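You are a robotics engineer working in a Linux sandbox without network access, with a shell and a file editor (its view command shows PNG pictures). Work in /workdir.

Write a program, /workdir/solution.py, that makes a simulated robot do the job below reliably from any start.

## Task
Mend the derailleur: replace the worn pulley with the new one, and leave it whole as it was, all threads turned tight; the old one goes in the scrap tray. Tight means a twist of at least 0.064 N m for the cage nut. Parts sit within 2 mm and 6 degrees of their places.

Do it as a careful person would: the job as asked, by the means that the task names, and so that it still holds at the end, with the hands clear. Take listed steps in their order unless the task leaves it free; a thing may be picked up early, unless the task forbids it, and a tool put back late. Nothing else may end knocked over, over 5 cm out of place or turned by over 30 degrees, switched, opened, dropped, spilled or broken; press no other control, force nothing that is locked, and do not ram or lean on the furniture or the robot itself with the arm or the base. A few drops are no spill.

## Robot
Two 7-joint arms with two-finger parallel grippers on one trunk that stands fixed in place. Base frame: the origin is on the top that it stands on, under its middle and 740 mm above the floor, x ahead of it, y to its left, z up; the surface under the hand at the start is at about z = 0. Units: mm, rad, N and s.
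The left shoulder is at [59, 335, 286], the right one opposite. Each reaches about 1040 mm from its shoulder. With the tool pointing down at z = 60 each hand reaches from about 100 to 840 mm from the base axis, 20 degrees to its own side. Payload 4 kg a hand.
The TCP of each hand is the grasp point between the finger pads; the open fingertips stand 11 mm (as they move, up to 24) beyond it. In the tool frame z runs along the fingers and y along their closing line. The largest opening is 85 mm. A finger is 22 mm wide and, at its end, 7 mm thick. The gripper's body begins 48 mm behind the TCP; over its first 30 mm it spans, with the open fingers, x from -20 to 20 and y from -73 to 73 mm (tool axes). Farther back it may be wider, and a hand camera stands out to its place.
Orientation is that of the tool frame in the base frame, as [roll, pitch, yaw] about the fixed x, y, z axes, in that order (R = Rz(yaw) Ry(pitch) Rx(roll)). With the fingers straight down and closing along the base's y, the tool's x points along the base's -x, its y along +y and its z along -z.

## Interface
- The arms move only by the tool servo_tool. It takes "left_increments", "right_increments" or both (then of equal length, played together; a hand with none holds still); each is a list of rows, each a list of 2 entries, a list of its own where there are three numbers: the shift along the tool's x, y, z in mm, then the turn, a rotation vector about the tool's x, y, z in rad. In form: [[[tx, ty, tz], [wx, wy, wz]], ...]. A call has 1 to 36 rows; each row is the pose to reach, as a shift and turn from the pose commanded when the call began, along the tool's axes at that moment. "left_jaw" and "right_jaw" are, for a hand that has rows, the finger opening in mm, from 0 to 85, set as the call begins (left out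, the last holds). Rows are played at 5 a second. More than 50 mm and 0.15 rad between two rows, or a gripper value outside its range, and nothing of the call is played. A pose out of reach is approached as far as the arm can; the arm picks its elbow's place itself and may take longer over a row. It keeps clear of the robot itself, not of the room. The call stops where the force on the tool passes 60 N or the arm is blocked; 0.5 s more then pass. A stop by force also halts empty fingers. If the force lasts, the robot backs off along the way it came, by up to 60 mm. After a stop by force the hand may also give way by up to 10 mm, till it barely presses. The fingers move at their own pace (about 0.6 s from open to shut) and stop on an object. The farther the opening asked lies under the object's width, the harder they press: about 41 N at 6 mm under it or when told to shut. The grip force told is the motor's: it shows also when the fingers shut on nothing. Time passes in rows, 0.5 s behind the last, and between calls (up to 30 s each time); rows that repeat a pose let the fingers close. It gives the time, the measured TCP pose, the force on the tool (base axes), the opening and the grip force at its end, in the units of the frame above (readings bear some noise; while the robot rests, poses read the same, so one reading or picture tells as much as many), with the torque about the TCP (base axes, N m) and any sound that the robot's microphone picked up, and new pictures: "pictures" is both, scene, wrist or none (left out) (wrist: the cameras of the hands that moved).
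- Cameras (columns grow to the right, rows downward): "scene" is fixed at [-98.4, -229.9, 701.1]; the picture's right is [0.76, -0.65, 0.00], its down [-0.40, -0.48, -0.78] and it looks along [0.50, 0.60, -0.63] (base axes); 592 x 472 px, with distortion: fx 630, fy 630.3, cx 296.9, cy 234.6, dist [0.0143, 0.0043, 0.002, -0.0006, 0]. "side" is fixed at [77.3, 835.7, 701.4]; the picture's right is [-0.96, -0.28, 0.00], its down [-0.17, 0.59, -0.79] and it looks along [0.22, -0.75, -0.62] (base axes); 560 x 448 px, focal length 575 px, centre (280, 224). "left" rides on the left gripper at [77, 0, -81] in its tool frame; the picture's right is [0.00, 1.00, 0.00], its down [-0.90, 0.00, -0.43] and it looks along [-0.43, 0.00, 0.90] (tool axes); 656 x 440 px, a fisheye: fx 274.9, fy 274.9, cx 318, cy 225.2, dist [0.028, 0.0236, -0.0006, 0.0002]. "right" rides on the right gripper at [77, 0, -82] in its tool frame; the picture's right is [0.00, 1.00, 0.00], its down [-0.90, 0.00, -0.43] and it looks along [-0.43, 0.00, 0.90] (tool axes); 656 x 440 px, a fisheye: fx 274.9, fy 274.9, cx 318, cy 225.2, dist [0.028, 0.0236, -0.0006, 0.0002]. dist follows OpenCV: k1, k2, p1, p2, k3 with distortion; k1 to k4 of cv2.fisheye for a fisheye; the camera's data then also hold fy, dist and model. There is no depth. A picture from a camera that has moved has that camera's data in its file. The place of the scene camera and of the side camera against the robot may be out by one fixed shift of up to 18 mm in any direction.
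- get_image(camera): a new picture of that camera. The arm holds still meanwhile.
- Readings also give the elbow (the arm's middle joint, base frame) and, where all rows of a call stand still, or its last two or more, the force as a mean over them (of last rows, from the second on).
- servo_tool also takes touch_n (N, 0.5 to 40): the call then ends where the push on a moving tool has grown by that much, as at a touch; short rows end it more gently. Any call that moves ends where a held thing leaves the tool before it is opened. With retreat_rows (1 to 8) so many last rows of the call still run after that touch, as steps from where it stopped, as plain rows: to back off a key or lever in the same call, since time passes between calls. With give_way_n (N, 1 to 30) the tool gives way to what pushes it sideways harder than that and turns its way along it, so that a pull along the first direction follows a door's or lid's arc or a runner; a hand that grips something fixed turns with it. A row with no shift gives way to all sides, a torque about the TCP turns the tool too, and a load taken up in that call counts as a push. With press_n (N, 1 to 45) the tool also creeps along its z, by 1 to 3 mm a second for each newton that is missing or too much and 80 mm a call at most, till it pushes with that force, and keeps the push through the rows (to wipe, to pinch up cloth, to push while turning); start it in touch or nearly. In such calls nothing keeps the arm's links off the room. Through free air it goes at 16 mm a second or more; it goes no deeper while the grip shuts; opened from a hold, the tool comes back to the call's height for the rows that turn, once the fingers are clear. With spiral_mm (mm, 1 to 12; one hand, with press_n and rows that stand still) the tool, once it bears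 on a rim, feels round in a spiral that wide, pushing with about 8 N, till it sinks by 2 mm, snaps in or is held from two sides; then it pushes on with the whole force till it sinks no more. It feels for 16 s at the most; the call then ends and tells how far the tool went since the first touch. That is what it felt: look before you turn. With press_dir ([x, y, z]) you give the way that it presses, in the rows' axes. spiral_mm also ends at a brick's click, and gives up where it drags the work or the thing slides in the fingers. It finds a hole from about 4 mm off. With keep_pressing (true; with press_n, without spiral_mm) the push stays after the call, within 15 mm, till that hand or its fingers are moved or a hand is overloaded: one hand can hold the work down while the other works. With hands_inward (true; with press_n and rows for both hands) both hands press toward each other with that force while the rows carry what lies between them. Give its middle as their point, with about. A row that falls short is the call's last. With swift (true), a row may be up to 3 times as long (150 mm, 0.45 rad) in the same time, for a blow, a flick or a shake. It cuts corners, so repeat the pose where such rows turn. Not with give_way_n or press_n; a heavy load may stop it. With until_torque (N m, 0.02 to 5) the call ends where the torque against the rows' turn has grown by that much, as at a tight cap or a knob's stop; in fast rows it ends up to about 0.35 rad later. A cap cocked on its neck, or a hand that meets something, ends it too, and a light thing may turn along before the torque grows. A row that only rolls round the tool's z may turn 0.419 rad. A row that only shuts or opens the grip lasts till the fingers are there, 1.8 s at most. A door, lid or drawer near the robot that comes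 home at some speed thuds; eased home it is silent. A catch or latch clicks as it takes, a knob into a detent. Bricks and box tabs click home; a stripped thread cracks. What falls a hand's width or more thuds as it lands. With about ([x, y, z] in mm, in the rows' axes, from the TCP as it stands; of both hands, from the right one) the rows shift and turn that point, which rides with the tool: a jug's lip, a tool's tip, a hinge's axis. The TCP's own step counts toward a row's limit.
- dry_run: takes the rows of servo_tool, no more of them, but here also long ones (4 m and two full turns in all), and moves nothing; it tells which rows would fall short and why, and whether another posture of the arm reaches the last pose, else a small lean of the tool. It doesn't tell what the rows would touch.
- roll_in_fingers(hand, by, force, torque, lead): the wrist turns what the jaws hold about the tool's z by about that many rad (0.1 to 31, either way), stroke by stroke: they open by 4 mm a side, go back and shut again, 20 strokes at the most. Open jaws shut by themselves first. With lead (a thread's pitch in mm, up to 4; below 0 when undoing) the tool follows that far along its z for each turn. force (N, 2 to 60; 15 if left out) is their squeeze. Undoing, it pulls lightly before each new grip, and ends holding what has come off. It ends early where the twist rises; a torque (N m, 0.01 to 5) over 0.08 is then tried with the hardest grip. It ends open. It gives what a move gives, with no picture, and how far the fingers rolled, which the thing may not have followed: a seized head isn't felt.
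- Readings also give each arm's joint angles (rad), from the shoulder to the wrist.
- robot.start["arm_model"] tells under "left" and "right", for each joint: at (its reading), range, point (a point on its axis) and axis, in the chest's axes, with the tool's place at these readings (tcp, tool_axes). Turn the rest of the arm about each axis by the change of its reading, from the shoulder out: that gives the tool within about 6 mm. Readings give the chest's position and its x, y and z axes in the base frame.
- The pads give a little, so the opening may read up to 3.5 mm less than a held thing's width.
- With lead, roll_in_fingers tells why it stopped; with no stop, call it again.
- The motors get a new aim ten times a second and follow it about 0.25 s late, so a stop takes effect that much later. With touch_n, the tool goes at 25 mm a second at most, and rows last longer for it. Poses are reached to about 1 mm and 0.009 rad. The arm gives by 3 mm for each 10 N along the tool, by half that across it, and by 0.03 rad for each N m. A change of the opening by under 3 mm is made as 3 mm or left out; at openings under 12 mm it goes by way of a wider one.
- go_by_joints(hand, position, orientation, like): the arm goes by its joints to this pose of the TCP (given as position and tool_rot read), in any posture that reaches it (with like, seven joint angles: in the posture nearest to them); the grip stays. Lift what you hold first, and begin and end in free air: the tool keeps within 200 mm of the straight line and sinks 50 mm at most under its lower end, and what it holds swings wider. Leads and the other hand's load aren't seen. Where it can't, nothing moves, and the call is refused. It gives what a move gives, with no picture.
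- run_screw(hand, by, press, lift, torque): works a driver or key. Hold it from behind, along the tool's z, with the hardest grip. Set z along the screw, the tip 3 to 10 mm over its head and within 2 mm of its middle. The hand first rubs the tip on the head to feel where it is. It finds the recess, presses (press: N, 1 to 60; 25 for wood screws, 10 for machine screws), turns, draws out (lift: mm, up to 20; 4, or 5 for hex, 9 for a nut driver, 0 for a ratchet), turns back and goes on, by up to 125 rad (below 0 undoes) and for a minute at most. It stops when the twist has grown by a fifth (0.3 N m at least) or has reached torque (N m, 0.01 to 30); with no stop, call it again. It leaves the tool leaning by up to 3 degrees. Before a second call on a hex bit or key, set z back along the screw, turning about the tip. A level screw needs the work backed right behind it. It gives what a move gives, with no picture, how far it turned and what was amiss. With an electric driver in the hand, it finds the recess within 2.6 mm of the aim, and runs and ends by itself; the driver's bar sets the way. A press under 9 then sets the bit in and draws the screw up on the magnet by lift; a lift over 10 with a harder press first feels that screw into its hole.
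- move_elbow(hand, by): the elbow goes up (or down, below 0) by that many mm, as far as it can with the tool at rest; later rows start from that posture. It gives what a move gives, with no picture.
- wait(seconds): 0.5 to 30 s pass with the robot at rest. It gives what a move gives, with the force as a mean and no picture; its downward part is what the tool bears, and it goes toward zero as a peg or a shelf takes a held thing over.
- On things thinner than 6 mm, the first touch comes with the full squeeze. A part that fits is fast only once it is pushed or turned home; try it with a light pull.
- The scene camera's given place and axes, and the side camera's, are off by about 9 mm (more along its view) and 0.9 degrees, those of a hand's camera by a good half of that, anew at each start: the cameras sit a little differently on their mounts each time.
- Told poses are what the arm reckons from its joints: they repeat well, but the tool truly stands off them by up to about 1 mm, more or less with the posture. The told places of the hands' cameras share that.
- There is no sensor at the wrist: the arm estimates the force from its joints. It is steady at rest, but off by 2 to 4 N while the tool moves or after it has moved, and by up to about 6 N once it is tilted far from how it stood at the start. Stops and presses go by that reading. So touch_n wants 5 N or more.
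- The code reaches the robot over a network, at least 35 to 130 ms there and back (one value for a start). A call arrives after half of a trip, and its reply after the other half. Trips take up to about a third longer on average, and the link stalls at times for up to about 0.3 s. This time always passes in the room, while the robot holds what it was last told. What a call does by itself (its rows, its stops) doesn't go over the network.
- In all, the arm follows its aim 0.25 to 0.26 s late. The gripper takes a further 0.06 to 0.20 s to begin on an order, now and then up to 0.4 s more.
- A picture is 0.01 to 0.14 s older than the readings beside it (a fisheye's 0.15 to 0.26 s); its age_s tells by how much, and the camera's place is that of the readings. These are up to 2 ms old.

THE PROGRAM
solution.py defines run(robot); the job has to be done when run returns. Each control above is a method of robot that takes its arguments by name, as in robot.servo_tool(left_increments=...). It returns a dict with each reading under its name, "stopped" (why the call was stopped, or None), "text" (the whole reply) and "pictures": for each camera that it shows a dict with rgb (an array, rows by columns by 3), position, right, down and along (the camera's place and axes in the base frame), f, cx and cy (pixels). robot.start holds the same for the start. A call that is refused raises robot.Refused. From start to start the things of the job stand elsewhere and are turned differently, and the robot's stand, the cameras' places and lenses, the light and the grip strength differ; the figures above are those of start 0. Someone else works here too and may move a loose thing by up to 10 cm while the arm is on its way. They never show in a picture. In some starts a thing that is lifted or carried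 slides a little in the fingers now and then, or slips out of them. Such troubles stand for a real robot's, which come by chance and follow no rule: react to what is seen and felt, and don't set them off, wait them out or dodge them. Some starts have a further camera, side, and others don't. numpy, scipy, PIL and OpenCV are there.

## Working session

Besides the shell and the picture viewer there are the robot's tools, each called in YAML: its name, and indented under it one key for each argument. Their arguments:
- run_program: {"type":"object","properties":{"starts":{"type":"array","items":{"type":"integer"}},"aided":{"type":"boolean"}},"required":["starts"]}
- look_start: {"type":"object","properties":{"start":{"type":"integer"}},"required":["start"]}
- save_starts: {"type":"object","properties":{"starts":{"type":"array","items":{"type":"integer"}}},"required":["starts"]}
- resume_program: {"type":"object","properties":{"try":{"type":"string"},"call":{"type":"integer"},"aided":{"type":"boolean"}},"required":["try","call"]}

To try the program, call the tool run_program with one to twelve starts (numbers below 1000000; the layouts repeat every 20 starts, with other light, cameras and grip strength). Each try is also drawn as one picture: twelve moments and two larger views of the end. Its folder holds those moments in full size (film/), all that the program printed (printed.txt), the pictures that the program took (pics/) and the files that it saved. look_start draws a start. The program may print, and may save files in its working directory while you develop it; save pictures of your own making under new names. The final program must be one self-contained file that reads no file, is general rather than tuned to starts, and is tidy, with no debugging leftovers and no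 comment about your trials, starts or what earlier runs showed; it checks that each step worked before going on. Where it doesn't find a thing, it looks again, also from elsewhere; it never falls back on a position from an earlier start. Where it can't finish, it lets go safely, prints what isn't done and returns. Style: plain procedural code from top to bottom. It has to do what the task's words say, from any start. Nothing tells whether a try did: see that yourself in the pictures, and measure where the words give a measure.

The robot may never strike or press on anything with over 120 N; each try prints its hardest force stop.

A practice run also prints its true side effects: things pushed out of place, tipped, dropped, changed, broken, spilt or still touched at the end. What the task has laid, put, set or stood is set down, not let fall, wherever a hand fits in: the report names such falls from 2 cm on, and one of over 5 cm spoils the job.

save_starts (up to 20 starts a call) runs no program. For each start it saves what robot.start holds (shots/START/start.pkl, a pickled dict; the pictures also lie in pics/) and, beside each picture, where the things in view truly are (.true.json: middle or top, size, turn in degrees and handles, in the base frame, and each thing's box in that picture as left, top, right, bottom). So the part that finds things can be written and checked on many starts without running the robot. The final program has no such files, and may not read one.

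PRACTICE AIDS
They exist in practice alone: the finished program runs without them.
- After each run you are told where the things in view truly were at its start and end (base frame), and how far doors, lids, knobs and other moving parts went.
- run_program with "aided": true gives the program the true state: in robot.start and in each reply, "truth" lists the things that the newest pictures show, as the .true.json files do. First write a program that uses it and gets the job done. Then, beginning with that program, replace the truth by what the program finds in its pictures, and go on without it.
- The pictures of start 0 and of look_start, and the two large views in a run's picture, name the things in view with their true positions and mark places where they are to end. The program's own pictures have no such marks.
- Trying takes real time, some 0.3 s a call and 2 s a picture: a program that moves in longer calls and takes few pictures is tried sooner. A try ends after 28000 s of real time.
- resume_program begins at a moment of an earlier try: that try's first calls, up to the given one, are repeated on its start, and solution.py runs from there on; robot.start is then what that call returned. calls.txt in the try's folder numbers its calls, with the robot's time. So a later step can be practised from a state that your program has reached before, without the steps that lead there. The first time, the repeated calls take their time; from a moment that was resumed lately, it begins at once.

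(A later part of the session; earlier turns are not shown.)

run_program:
  starts: [320,321,322,323,324,326,328,330,331,332,333,335]

```text
start 320: the program ran to its end; ended at 1222 s after 725 calls; force stops 0; side effects: none; picture: runs/029_start320/film.png
truly, at the start (base frame, mm): dust shield middle [315.0, 332.0, 88.0], turned -90.0 degrees; pulley middle [205.0, 180.0, 21.0], turned -90.0 degrees; dust shield middle [315.0, 268.0, 88.0], turned -90.0 degrees; pulley middle [315.0, 268.0, 82.0], turned -90.0 degrees; outer cage plate middle [315.0, 300.0, 92.0], turned -90.0 degrees; cage nut middle [315.0, 332.0, 98.0], turned -90.0 degrees; cage nut middle [315.0, 268.0, 98.0], turned -90.0 degrees; worn pulley middle [315.0, 332.0, 82.0], turned -90.0 degrees; scrap tray top [325.0, 142.0, 13.0], turned -90.0 degrees; derailleur leaflet middle [560.0, 312.0, 133.0], turned -90.0 degrees; pedal cage frame middle [385.0, -5.0, 65.0], turned -90.0 degrees; tread block middle [390.0, -102.0, 53.0], turned -90.0 degrees; tread block middle [310.0, -102.0, 53.0], turned -90.0 degrees; outer end plate middle [315.0, -5.0, 20.0], turned -90.0 degrees; derailleur stand middle [315.0, 295.0, 56.0], turned -90.0 degrees; scrap tray middle [325.0, 142.0, 22.0], turned -90.0 degrees
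truly, at the end (base frame, mm): dust shield middle [314.0, 332.0, 88.0], turned -99.0 degrees; pulley middle [315.0, 332.0, 82.0], turned 0.0 degrees; dust shield middle [314.0, 268.0, 88.0], turned -90.0 degrees; pulley middle [314.0, 268.0, 82.0], turned -90.0 degrees; outer cage plate middle [314.0, 299.0, 92.0], turned -90.0 degrees; cage nut middle [314.0, 332.0, 98.0], turned -2.0 degrees; cage nut middle [314.0, 268.0, 98.0], turned 58.0 degrees; worn pulley middle [327.0, 139.0, 17.0], turned -90.0 degrees; scrap tray top [325.0, 142.0, 13.0], turned -90.0 degrees; derailleur stand middle [314.0, 296.0, 56.0], turned -90.0 degrees; derailleur board middle [300.0, 300.0, 11.0], turned -90.0 degrees; scrap tray middle [325.0, 142.0, 22.0], turned -90.0 degrees; derailleur leaflet middle [560.0, 312.0, 133.0], turned -90.0 degrees; pedal cage frame middle [385.0, -5.0, 65.0], turned -90.0 degrees; outer end plate middle [315.0, -5.0, 20.0], turned -90.0 degrees; brass block nut middle [190.0, 25.0, 21.0], turned -90.0 degrees
The derailleur is mended.

start 321: the program ran to its end; ended at 2647 s after 1629 calls; force stops 0; side effects: none; picture: runs/029_start321/film.png
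truly, at the start (base frame, mm): dust shield middle [365.0, 82.0, 88.0], turned -90.0 degrees; pulley middle [255.0, -70.0, 21.0], turned -90.0 degrees; dust shield middle [365.0, 18.0, 88.0], turned -90.0 degrees; pulley middle [365.0, 18.0, 82.0], turned -90.0 degrees; outer cage plate middle [365.0, 50.0, 92.0], turned -90.0 degrees; cage nut middle [365.0, 82.0, 98.0], turned -90.0 degrees; cage nut middle [365.0, 18.0, 98.0], turned -90.0 degrees; worn pulley middle [365.0, 82.0, 82.0], turned -90.0 degrees; scrap tray top [375.0, -108.0, 13.0], turned -90.0 degrees; pedal cage frame middle [435.0, -255.0, 65.0], turned -90.0 degrees; tread block middle [440.0, -352.0, 53.0], turned -90.0 degrees; outer end plate middle [365.0, -255.0, 20.0], turned -90.0 degrees; tread block middle [360.0, -352.0, 53.0], turned -90.0 degrees; scrap tray middle [375.0, -108.0, 22.0], turned -90.0 degrees; block board middle [340.0, -290.0, 14.0], turned -90.0 degrees; black dust cap middle [298.0, -255.0, 22.0], turned -90.0 degrees
truly, at the end (base frame, mm): dust shield middle [362.0, 83.0, 88.0], turned 44.0 degrees; pulley middle [362.0, 83.0, 82.0], turned -84.0 degrees; dust shield middle [360.0, 19.0, 88.0], turned -92.0 degrees; pulley middle [360.0, 19.0, 82.0], turned -92.0 degrees; outer cage plate middle [361.0, 52.0, 92.0], turned -92.0 degrees; cage nut middle [362.0, 83.0, 98.0], turned 57.0 degrees; cage nut middle [359.0, 19.0, 98.0], turned -3.0 degrees; worn pulley middle [375.0, -111.0, 17.0], turned -90.0 degrees; scrap tray top [375.0, -108.0, 13.0], turned -90.0 degrees; derailleur stand middle [361.0, 47.0, 56.0], turned -92.0 degrees; derailleur board middle [350.0, 50.0, 11.0], turned -90.0 degrees; scrap tray middle [375.0, -108.0, 22.0], turned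 -90.0 degrees; derailleur leaflet middle [618.0, 85.0, 133.0], turned -90.0 degrees; tread block middle [360.0, -352.0, 53.0], turned -90.0 degrees; chrome barrel middle [295.0, -352.0, 52.0], turned -90.0 degrees; tread block middle [440.0, -352.0, 53.0], turned -90.0 degrees
The second cage nut slipped out of the fingers.
The dust shield slipped out of the fingers.
The second cage nut is not seen on its stud.
Not finished: Failed('the second cage nut could not be put in its place')
Not done: fit the second cage nut

start 322: the program ran to its end; ended at 1456 s after 817 calls; force stops 0; side effects: none; picture: runs/029_start322/film.png
truly, at the start (base frame, mm): dust shield middle [315.0, 332.0, 88.0], turned -90.0 degrees; pulley middle [205.0, 180.0, 21.0], turned -90.0 degrees; dust shield middle [315.0, 268.0, 88.0], turned -90.0 degrees; pulley middle [315.0, 268.0, 82.0], turned -90.0 degrees; outer cage plate middle [315.0, 300.0, 92.0], turned -90.0 degrees; cage nut middle [315.0, 332.0, 98.0], turned -90.0 degrees; cage nut middle [315.0, 268.0, 98.0], turned -90.0 degrees; worn pulley middle [315.0, 332.0, 82.0], turned -90.0 degrees; scrap tray top [325.0, 142.0, 13.0], turned -90.0 degrees; pedal cage frame middle [385.0, -5.0, 65.0], turned -90.0 degrees; scrap tray middle [325.0, 142.0, 22.0], turned -90.0 degrees; tread block middle [390.0, -102.0, 53.0], turned -90.0 degrees; outer end plate middle [315.0, -5.0, 20.0], turned -90.0 degrees; derailleur leaflet middle [560.0, 311.0, 133.0], turned -89.0 degrees; tread block middle [310.0, -102.0, 53.0], turned -90.0 degrees; black dust cap middle [248.0, -5.0, 22.0], turned -90.0 degrees
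truly, at the end (base frame, mm): pulley middle [314.0, 333.0, 82.0], turned 0.0 degrees; dust shield middle [314.0, 269.0, 88.0], turned -90.0 degrees; pulley middle [314.0, 269.0, 82.0], turned -90.0 degrees; outer cage plate middle [314.0, 301.0, 92.0], turned -89.0 degrees; cage nut middle [313.0, 333.0, 98.0], turned 49.0 degrees; cage nut middle [314.0, 269.0, 98.0], turned 59.0 degrees; worn pulley middle [324.0, 140.0, 17.0], turned -90.0 degrees; scrap tray top [325.0, 142.0, 13.0], turned -90.0 degrees; derailleur stand middle [313.0, 297.0, 56.0], turned -90.0 degrees; derailleur board middle [300.0, 300.0, 11.0], turned -90.0 degrees; scrap tray middle [325.0, 142.0, 22.0], turned -90.0 degrees; derailleur leaflet middle [560.0, 311.0, 133.0], turned -89.0 degrees; pedal cage frame middle [385.0, -5.0, 65.0], turned -90.0 degrees; brass block nut middle [190.0, 25.0, 21.0], turned -90.0 degrees; outer end plate middle [315.0, -5.0, 20.0], turned -90.0 degrees; tread block middle [390.0, -102.0, 53.0], turned -90.0 degrees
The dust shield slipped out of the fingers.
The derailleur is mended.

start 323: the program ran to its end; ended at 1372 s after 797 calls; force stops 0; side effects: none; picture: runs/029_start323/film.png
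truly, at the start (base frame, mm): dust shield middle [315.0, 382.0, 88.0], turned -90.0 degrees; pulley middle [205.0, 230.0, 21.0], turned -90.0 degrees; dust shield middle [315.0, 318.0, 88.0], turned -90.0 degrees; pulley middle [315.0, 318.0, 82.0], turned -90.0 degrees; outer cage plate middle [315.0, 350.0, 92.0], turned -90.0 degrees; cage nut middle [315.0, 382.0, 98.0], turned -90.0 degrees; cage nut middle [315.0, 318.0, 98.0], turned -90.0 degrees; worn pulley middle [315.0, 382.0, 82.0], turned -90.0 degrees; scrap tray top [325.0, 192.0, 13.0], turned -90.0 degrees; tread block middle [390.0, -52.0, 53.0], turned -90.0 degrees; pedal cage frame middle [385.0, 45.0, 65.0], turned -90.0 degrees; tread block middle [310.0, -52.0, 53.0], turned -90.0 degrees; chrome barrel middle [245.0, -52.0, 52.0], turned -90.0 degrees; outer end plate middle [315.0, 45.0, 20.0], turned -90.0 degrees; derailleur leaflet middle [566.0, 344.0, 133.0], turned -92.0 degrees; black dust cap middle [248.0, 45.0, 22.0], turned -90.0 degrees
truly, at the end (base frame, mm): dust shield middle [316.0, 382.0, 88.0], turned -90.0 degrees; pulley middle [317.0, 383.0, 82.0], turned 0.0 degrees; dust shield middle [316.0, 318.0, 88.0], turned -90.0 degrees; pulley middle [316.0, 318.0, 82.0], turned -90.0 degrees; outer cage plate middle [316.0, 350.0, 92.0], turned -90.0 degrees; cage nut middle [316.0, 383.0, 98.0], turned 0.0 degrees; cage nut middle [316.0, 319.0, 98.0], turned 46.0 degrees; worn pulley middle [328.0, 189.0, 17.0], turned -90.0 degrees; scrap tray top [326.0, 192.0, 13.0], turned -90.0 degrees; derailleur stand middle [316.0, 346.0, 56.0], turned -90.0 degrees; derailleur board middle [301.0, 350.0, 11.0], turned -90.0 degrees; scrap tray middle [326.0, 192.0,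 22.0], turned -90.0 degrees; derailleur leaflet middle [566.0, 344.0, 133.0], turned -92.0 degrees; pedal cage frame middle [385.0, 45.0, 65.0], turned -90.0 degrees; outer end plate middle [315.0, 45.0, 20.0], turned -90.0 degrees; brass block nut middle [190.0, 75.0, 21.0], turned -90.0 degrees
The derailleur is mended.

start 324: the program ran to its end; ended at 1397 s after 873 calls; force stops 0; side effects: none; picture: runs/029_start324/film.png
truly, at the start (base frame, mm): dust shield middle [365.0, 82.0, 88.0], turned -90.0 degrees; pulley middle [255.0, -70.0, 21.0], turned -90.0 degrees; dust shield middle [365.0, 18.0, 88.0], turned -90.0 degrees; pulley middle [365.0, 18.0, 82.0], turned -90.0 degrees; outer cage plate middle [365.0, 50.0, 92.0], turned -90.0 degrees; cage nut middle [365.0, 82.0, 98.0], turned -90.0 degrees; cage nut middle [365.0, 18.0, 98.0], turned -90.0 degrees; worn pulley middle [365.0, 82.0, 82.0], turned -90.0 degrees; scrap tray top [375.0, -108.0, 13.0], turned -90.0 degrees; pedal cage frame middle [435.0, -255.0, 65.0], turned -90.0 degrees; scrap tray middle [375.0, -108.0, 22.0], turned -90.0 degrees; derailleur stand middle [365.0, 46.0, 56.0], turned -90.0 degrees; derailleur leaflet middle [613.0, 65.0, 133.0], turned -91.0 degrees; outer end plate middle [365.0, -255.0, 20.0], turned -90.0 degrees; tread block middle [440.0, -352.0, 53.0], turned -90.0 degrees; black dust cap middle [298.0, -255.0, 22.0], turned -90.0 degrees
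truly, at the end (base frame, mm): dust shield middle [365.0, 83.0, 88.0], turned -92.0 degrees; pulley middle [365.0, 83.0, 82.0], turned 98.0 degrees; dust shield middle [364.0, 19.0, 88.0], turned -90.0 degrees; pulley middle [364.0, 19.0, 82.0], turned -91.0 degrees; outer cage plate middle [365.0, 51.0, 92.0], turned -90.0 degrees; cage nut middle [365.0, 83.0, 98.0], turned 70.0 degrees; cage nut middle [365.0, 19.0, 98.0], turned 64.0 degrees; worn pulley middle [376.0, -108.0, 17.0], turned -86.0 degrees; scrap tray top [375.0, -108.0, 13.0], turned -90.0 degrees; derailleur stand middle [365.0, 47.0, 56.0], turned -91.0 degrees; derailleur board middle [350.0, 50.0, 11.0], turned -90.0 degrees; scrap tray middle [375.0, -108.0, 22.0], turned -90.0 degrees; derailleur leaflet middle [613.0, 65.0, 133.0], turned -91.0 degrees; pedal cage frame middle [435.0, -255.0, 65.0], turned -90.0 degrees; tread block middle [360.0, -352.0, 53.0], turned -90.0 degrees; outer end plate middle [365.0, -255.0, 20.0], turned -90.0 degrees
The derailleur is mended.

start 326: the program ran to its end; ended at 1285 s after 772 calls; force stops 0; side effects: none; picture: runs/029_start326/film.png
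truly, at the start (base frame, mm): dust shield middle [365.0, 332.0, 77.0], turned -90.0 degrees; dust shield middle [365.0, 332.0, 88.0], turned -90.0 degrees; pulley middle [255.0, 180.0, 21.0], turned -90.0 degrees; dust shield middle [365.0, 268.0, 77.0], turned -90.0 degrees; dust shield middle [365.0, 268.0, 88.0], turned -90.0 degrees; pulley middle [365.0, 268.0, 82.0], turned -90.0 degrees; outer cage plate middle [365.0, 300.0, 92.0], turned -90.0 degrees; cage nut middle [365.0, 332.0, 98.0], turned -90.0 degrees; cage nut middle [365.0, 268.0, 98.0], turned -90.0 degrees; worn pulley middle [365.0, 332.0, 82.0], turned -90.0 degrees; scrap tray top [359.0, 150.0, 13.0], turned -80.0 degrees; pedal cage frame middle [435.0, -5.0, 65.0], turned -90.0 degrees; tread block middle [360.0, -102.0, 53.0], turned -90.0 degrees; outer end plate middle [365.0, -5.0, 20.0], turned -90.0 degrees; tread block middle [440.0, -102.0, 53.0], turned -90.0 degrees; chrome barrel middle [295.0, -102.0, 52.0], turned -90.0 degrees
truly, at the end (base frame, mm): dust shield middle [363.0, 333.0, 77.0], turned -90.0 degrees; dust shield middle [363.0, 334.0, 88.0], turned -99.0 degrees; pulley middle [363.0, 333.0, 82.0], turned -49.0 degrees; dust shield middle [363.0, 269.0, 77.0], turned -90.0 degrees; dust shield middle [363.0, 269.0, 88.0], turned -90.0 degrees; pulley middle [363.0, 269.0, 82.0], turned -90.0 degrees; outer cage plate middle [364.0, 301.0, 92.0], turned -90.0 degrees; cage nut middle [363.0, 333.0, 98.0], turned -2.0 degrees; cage nut middle [363.0, 269.0, 98.0], turned 98.0 degrees; worn pulley middle [362.0, 148.0, 17.0], turned -81.0 degrees; scrap tray top [359.0, 150.0, 13.0], turned -80.0 degrees; derailleur stand middle [363.0, 297.0, 56.0], turned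 -90.0 degrees; derailleur board middle [350.0, 300.0, 11.0], turned -90.0 degrees; scrap tray middle [359.0, 150.0, 22.0], turned -80.0 degrees; derailleur leaflet middle [614.0, 301.0, 133.0], turned -91.0 degrees; pedal cage frame middle [435.0, -5.0, 65.0], turned -90.0 degrees
The derailleur is mended.

start 328: the program ran to its end; ended at 1407 s after 827 calls; force stops 0; side effects: none; picture: runs/029_start328/film.png
truly, at the start (base frame, mm): dust shield middle [315.0, 332.0, 88.0], turned -90.0 degrees; pulley middle [205.0, 180.0, 21.0], turned -90.0 degrees; dust shield middle [315.0, 268.0, 88.0], turned -90.0 degrees; pulley middle [315.0, 268.0, 82.0], turned -90.0 degrees; outer cage plate middle [315.0, 300.0, 92.0], turned -90.0 degrees; cage nut middle [315.0, 332.0, 98.0], turned -90.0 degrees; cage nut middle [315.0, 268.0, 98.0], turned -90.0 degrees; worn pulley middle [315.0, 332.0, 82.0], turned -90.0 degrees; scrap tray top [325.0, 142.0, 13.0], turned -90.0 degrees; derailleur leaflet middle [565.0, 298.0, 133.0], turned -88.0 degrees; pedal cage frame middle [385.0, -5.0, 65.0], turned -90.0 degrees; tread block middle [390.0, -102.0, 53.0], turned -90.0 degrees; tread block middle [310.0, -102.0, 53.0], turned -90.0 degrees; outer end plate middle [315.0, -5.0, 20.0], turned -90.0 degrees; derailleur stand middle [315.0, 295.0, 56.0], turned -90.0 degrees; scrap tray middle [325.0, 142.0, 22.0], turned -90.0 degrees
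truly, at the end (base frame, mm): pulley middle [316.0, 332.0, 82.0], turned 0.0 degrees; dust shield middle [315.0, 268.0, 88.0], turned -90.0 degrees; pulley middle [315.0, 268.0, 82.0], turned -90.0 degrees; outer cage plate middle [315.0, 300.0, 92.0], turned -90.0 degrees; cage nut middle [315.0, 332.0, 98.0], turned -62.0 degrees; cage nut middle [315.0, 268.0, 98.0], turned 95.0 degrees; worn pulley middle [327.0, 139.0, 17.0], turned -90.0 degrees; scrap tray top [325.0, 142.0, 13.0], turned -90.0 degrees; derailleur stand middle [315.0, 296.0, 56.0], turned -90.0 degrees; derailleur board middle [300.0, 300.0, 11.0], turned -90.0 degrees; scrap tray middle [325.0, 142.0, 22.0], turned -90.0 degrees; derailleur leaflet middle [565.0, 298.0, 133.0], turned -88.0 degrees; pedal cage frame middle [385.0, -5.0, 65.0], turned -90.0 degrees; outer end plate middle [315.0, -5.0, 20.0], turned -90.0 degrees; brass block nut middle [190.0, 25.0, 21.0], turned -90.0 degrees; tread block middle [390.0, -102.0, 53.0], turned -90.0 degrees
The derailleur is mended.

start 330: the program ran to its end; ended at 1331 s after 830 calls; force stops 0; side effects: none; picture: runs/029_start330/film.png
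truly, at the start (base frame, mm): dust shield middle [365.0, 432.0, 77.0], turned -90.0 degrees; dust shield middle [365.0, 432.0, 88.0], turned -90.0 degrees; pulley middle [255.0, 280.0, 21.0], turned -90.0 degrees; dust shield middle [365.0, 368.0, 88.0], turned -90.0 degrees; pulley middle [365.0, 368.0, 82.0], turned -90.0 degrees; outer cage plate middle [365.0, 400.0, 92.0], turned -90.0 degrees; cage nut middle [365.0, 432.0, 98.0], turned -90.0 degrees; cage nut middle [365.0, 368.0, 98.0], turned -90.0 degrees; worn pulley middle [365.0, 432.0, 82.0], turned -90.0 degrees; scrap tray top [375.0, 242.0, 13.0], turned -90.0 degrees; tread block middle [360.0, -2.0, 53.0], turned -90.0 degrees; tread block middle [440.0, -2.0, 53.0], turned -90.0 degrees; chrome barrel middle [295.0, -2.0, 52.0], turned -90.0 degrees; pedal cage frame middle [435.0, 95.0, 65.0], turned -90.0 degrees; outer end plate middle [365.0, 95.0, 20.0], turned -90.0 degrees; black dust cap middle [298.0, 95.0, 22.0], turned -90.0 degrees
truly, at the end (base frame, mm): dust shield middle [365.0, 433.0, 88.0], turned -85.0 degrees; pulley middle [365.0, 432.0, 82.0], turned -15.0 degrees; dust shield middle [365.0, 369.0, 88.0], turned -90.0 degrees; pulley middle [365.0, 368.0, 82.0], turned -89.0 degrees; outer cage plate middle [365.0, 400.0, 92.0], turned -89.0 degrees; cage nut middle [364.0, 433.0, 98.0], turned 1.0 degrees; cage nut middle [365.0, 369.0, 98.0], turned -1.0 degrees; worn pulley middle [375.0, 240.0, 17.0], turned -90.0 degrees; scrap tray top [376.0, 243.0, 13.0], turned -90.0 degrees; derailleur stand middle [365.0, 396.0, 56.0], turned -89.0 degrees; derailleur board middle [351.0, 400.0, 11.0], turned -90.0 degrees; scrap tray middle [376.0, 243.0, 22.0], turned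 -90.0 degrees; derailleur leaflet middle [614.0, 388.0, 133.0], turned -88.0 degrees; pedal cage frame middle [435.0, 95.0, 65.0], turned -90.0 degrees; outer end plate middle [365.0, 95.0, 20.0], turned -90.0 degrees; tread block middle [360.0, -2.0, 53.0], turned -90.0 degrees
The derailleur is mended.

start 331: the program ran to its end; ended at 1402 s after 855 calls; force stops 0; side effects: none; picture: runs/029_start331/film.png
truly, at the start (base frame, mm): dust shield middle [315.0, 432.0, 88.0], turned -90.0 degrees; pulley middle [205.0, 280.0, 21.0], turned -90.0 degrees; dust shield middle [315.0, 368.0, 88.0], turned -90.0 degrees; pulley middle [315.0, 368.0, 82.0], turned -90.0 degrees; outer cage plate middle [315.0, 400.0, 92.0], turned -90.0 degrees; cage nut middle [315.0, 432.0, 98.0], turned -90.0 degrees; cage nut middle [315.0, 368.0, 98.0], turned -90.0 degrees; worn pulley middle [315.0, 432.0, 82.0], turned -90.0 degrees; scrap tray top [325.0, 242.0, 13.0], turned -90.0 degrees; derailleur leaflet middle [563.0, 400.0, 133.0], turned -90.0 degrees; derailleur stand middle [315.0, 396.0, 56.0], turned -90.0 degrees; tread block middle [390.0, -2.0, 53.0], turned -90.0 degrees; pedal cage frame middle [385.0, 95.0, 65.0], turned -90.0 degrees; tread block middle [310.0, -2.0, 53.0], turned -90.0 degrees; derailleur board middle [300.0, 400.0, 11.0], turned -90.0 degrees; chrome barrel middle [245.0, -2.0, 52.0], turned -90.0 degrees
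truly, at the end (base frame, mm): dust shield middle [315.0, 433.0, 77.0], turned -90.0 degrees; dust shield middle [315.0, 434.0, 88.0], turned 160.0 degrees; pulley middle [316.0, 433.0, 82.0], turned 17.0 degrees; dust shield middle [316.0, 369.0, 88.0], turned -90.0 degrees; pulley middle [316.0, 369.0, 82.0], turned -90.0 degrees; outer cage plate middle [316.0, 401.0, 92.0], turned -90.0 degrees; cage nut middle [315.0, 433.0, 98.0], turned -2.0 degrees; cage nut middle [315.0, 369.0, 98.0], turned -2.0 degrees; worn pulley middle [325.0, 239.0, 17.0], turned -89.0 degrees; scrap tray top [325.0, 242.0, 13.0], turned -90.0 degrees; derailleur stand middle [315.0, 397.0, 56.0], turned -90.0 degrees; derailleur board middle [300.0, 400.0, 11.0], turned -90.0 degrees; scrap tray middle [325.0, 242.0, 22.0], turned -90.0 degrees; derailleur leaflet middle [563.0, 400.0, 133.0], turned -90.0 degrees; pedal cage frame middle [385.0, 95.0, 65.0], turned -90.0 degrees; outer end plate middle [315.0, 95.0, 20.0], turned -90.0 degrees
The dust shield slipped out of the fingers.
The dust shield slipped out of the fingers.
The derailleur is mended.

start 332: the program ran to its end; ended at 1294 s after 718 calls; force stops 0; side effects: none; picture: runs/029_start332/film.png
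truly, at the start (base frame, mm): dust shield middle [365.0, 332.0, 88.0], turned -90.0 degrees; pulley middle [255.0, 180.0, 21.0], turned -90.0 degrees; dust shield middle [365.0, 268.0, 88.0], turned -90.0 degrees; pulley middle [365.0, 268.0, 82.0], turned -90.0 degrees; outer cage plate middle [365.0, 300.0, 92.0], turned -90.0 degrees; cage nut middle [365.0, 332.0, 98.0], turned -90.0 degrees; cage nut middle [365.0, 268.0, 98.0], turned -90.0 degrees; worn pulley middle [365.0, 332.0, 82.0], turned -90.0 degrees; scrap tray top [375.0, 142.0, 13.0], turned -90.0 degrees; pedal cage frame middle [435.0, -5.0, 65.0], turned -90.0 degrees; tread block middle [360.0, -102.0, 53.0], turned -90.0 degrees; outer end plate middle [365.0, -5.0, 20.0], turned -90.0 degrees; black dust cap middle [298.0, -5.0, 22.0], turned -90.0 degrees; tread block middle [440.0, -102.0, 53.0], turned -90.0 degrees; chrome barrel middle [295.0, -102.0, 52.0], turned -90.0 degrees; scrap tray middle [375.0, 142.0, 22.0], turned -90.0 degrees
truly, at the end (base frame, mm): dust shield middle [364.0, 332.0, 88.0], turned 64.0 degrees; pulley middle [364.0, 332.0, 82.0], turned -82.0 degrees; dust shield middle [364.0, 269.0, 88.0], turned -90.0 degrees; pulley middle [364.0, 268.0, 82.0], turned -90.0 degrees; outer cage plate middle [364.0, 300.0, 92.0], turned -90.0 degrees; cage nut middle [364.0, 332.0, 98.0], turned 58.0 degrees; cage nut middle [364.0, 268.0, 98.0], turned 59.0 degrees; worn pulley middle [378.0, 138.0, 17.0], turned -90.0 degrees; scrap tray top [375.0, 142.0, 13.0], turned -90.0 degrees; derailleur stand middle [364.0, 296.0, 56.0], turned -90.0 degrees; derailleur board middle [350.0, 300.0, 11.0], turned -90.0 degrees; scrap tray middle [375.0, 142.0, 22.0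], turned -90.0 degrees; derailleur leaflet middle [622.0, 278.0, 133.0], turned -90.0 degrees; pedal cage frame middle [435.0, -5.0, 65.0], turned -90.0 degrees; outer end plate middle [365.0, -5.0, 20.0], turned -90.0 degrees; brass block nut middle [240.0, 25.0, 21.0], turned -90.0 degrees
The derailleur is mended.

start 333: the program ran to its end; ended at 1615 s after 954 calls; force stops 0; side effects: none; picture: runs/029_start333/film.png
truly, at the start (base frame, mm): dust shield middle [365.0, 282.0, 88.0], turned -90.0 degrees; pulley middle [255.0, 130.0, 21.0], turned -90.0 degrees; dust shield middle [365.0, 218.0, 88.0], turned -90.0 degrees; pulley middle [365.0, 218.0, 82.0], turned -90.0 degrees; outer cage plate middle [365.0, 250.0, 92.0], turned -90.0 degrees; cage nut middle [365.0, 282.0, 98.0], turned -90.0 degrees; cage nut middle [365.0, 218.0, 98.0], turned -90.0 degrees; worn pulley middle [365.0, 282.0, 82.0], turned -90.0 degrees; scrap tray top [375.0, 92.0, 13.0], turned -90.0 degrees; pedal cage frame middle [435.0, -55.0, 65.0], turned -90.0 degrees; outer end plate middle [365.0, -55.0, 20.0], turned -90.0 degrees; tread block middle [360.0, -152.0, 53.0], turned -90.0 degrees; black dust cap middle [298.0, -55.0, 22.0], turned -90.0 degrees; scrap tray middle [375.0, 92.0, 22.0], turned -90.0 degrees; tread block middle [440.0, -152.0, 53.0], turned -90.0 degrees; chrome barrel middle [295.0, -152.0, 52.0], turned -90.0 degrees
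truly, at the end (base frame, mm): dust shield middle [364.0, 282.0, 88.0], turned -93.0 degrees; pulley middle [365.0, 282.0, 82.0], turned 82.0 degrees; dust shield middle [364.0, 218.0, 88.0], turned -88.0 degrees; pulley middle [364.0, 217.0, 82.0], turned -89.0 degrees; outer cage plate middle [365.0, 249.0, 92.0], turned -90.0 degrees; cage nut middle [364.0, 282.0, 98.0], turned 59.0 degrees; cage nut middle [365.0, 218.0, 98.0], turned 59.0 degrees; worn pulley middle [385.0, 95.0, 17.0], turned -91.0 degrees; scrap tray top [381.0, 96.0, 13.0], turned -90.0 degrees; derailleur stand middle [365.0, 245.0, 56.0], turned -90.0 degrees; derailleur board middle [350.0, 250.0, 11.0], turned -90.0 degrees; scrap tray middle [381.0, 96.0, 22.0], turned -90.0 degrees; derailleur leaflet middle [612.0, 273.0, 133.0], turned -90.0 degrees; pedal cage frame middle [435.0, -55.0, 65.0], turned -90.0 degrees; outer end plate middle [365.0, -55.0, 20.0], turned -90.0 degrees; brass block nut middle [240.0, -25.0, 21.0], turned -90.0 degrees
The new pulley slipped out of the fingers.
The cage plate slipped out of the fingers.
The cage plate slipped out of the fingers.
The derailleur is mended.

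start 335: the program ran to its end; ended at 1336 s after 749 calls; force stops 0; side effects: none; picture: runs/029_start335/film.png
truly, at the start (base frame, mm): dust shield middle [365.0, 82.0, 88.0], turned -90.0 degrees; pulley middle [255.0, -70.0, 21.0], turned -90.0 degrees; dust shield middle [365.0, 18.0, 88.0], turned -90.0 degrees; pulley middle [365.0, 18.0, 82.0], turned -90.0 degrees; outer cage plate middle [365.0, 50.0, 92.0], turned -90.0 degrees; cage nut middle [365.0, 82.0, 98.0], turned -90.0 degrees; cage nut middle [365.0, 18.0, 98.0], turned -90.0 degrees; worn pulley middle [365.0, 82.0, 82.0], turned -90.0 degrees; scrap tray top [375.0, -108.0, 13.0], turned -90.0 degrees; pedal cage frame middle [435.0, -255.0, 65.0], turned -90.0 degrees; tread block middle [440.0, -352.0, 53.0], turned -90.0 degrees; tread block middle [360.0, -352.0, 53.0], turned -90.0 degrees; outer end plate middle [365.0, -255.0, 20.0], turned -90.0 degrees; scrap tray middle [375.0, -108.0, 22.0], turned -90.0 degrees; block board middle [340.0, -290.0, 14.0], turned -90.0 degrees; derailleur leaflet middle [612.0, 16.0, 133.0], turned -91.0 degrees
truly, at the end (base frame, mm): dust shield middle [366.0, 82.0, 88.0], turned -92.0 degrees; pulley middle [366.0, 81.0, 82.0], turned -82.0 degrees; dust shield middle [365.0, 18.0, 88.0], turned -91.0 degrees; pulley middle [365.0, 18.0, 82.0], turned -91.0 degrees; outer cage plate middle [366.0, 50.0, 92.0], turned -91.0 degrees; cage nut middle [366.0, 82.0, 98.0], turned 70.0 degrees; cage nut middle [365.0, 18.0, 98.0], turned 59.0 degrees; worn pulley middle [376.0, -111.0, 17.0], turned -90.0 degrees; scrap tray top [375.0, -108.0, 13.0], turned -90.0 degrees; derailleur stand middle [365.0,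 45.0, 56.0], turned -91.0 degrees; derailleur board middle [350.0, 50.0, 11.0], turned -90.0 degrees; scrap tray middle [375.0, -108.0, 22.0], turned -90.0 degrees; derailleur leaflet middle [612.0, 16.0, 133.0], turned -91.0 degrees; pedal cage frame middle [435.0, -255.0, 65.0], turned -90.0 degrees; outer end plate middle [365.0, -255.0, 20.0], turned -90.0 degrees; brass block nut middle [240.0, -225.0, 21.0], turned -90.0 degrees
The derailleur is mended.
```

```bash
cd /workdir && cp solution.py dev/final_v10.py && ls runs/029_start321 && cat runs/029_start321/printed.txt && wc -l runs/029_start321/calls.txt && grep -n 'roll_in' runs/029_start321/calls.txt | cut -c1-260; ls runs/029_start321/pics | tail -5; ls runs/029_start321/pics | wc -l
```

```text
calls.txt
film
film.png
pics
printed.txt
solution.py
The second cage nut slipped out of the fingers.
The dust shield slipped out of the fingers.
The second cage nut is not seen on its stud.
Not finished: Failed('the second cage nut could not be put in its place')
Not done: fit the second cage nut
1629 runs/029_start321/calls.txt
859:859 1337.5 s roll_in_fingers
860:860 1361.9 s roll_in_fingers
861:861 1373.4 s roll_in_fingers
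947:947 1553.5 s roll_in_fingers
948:948 1581.6 s roll_in_fingers
949:949 1593.4 s roll_in_fingers
956_left.png
962_left.json
962_left.png
974_left.json
974_left.png
506
```

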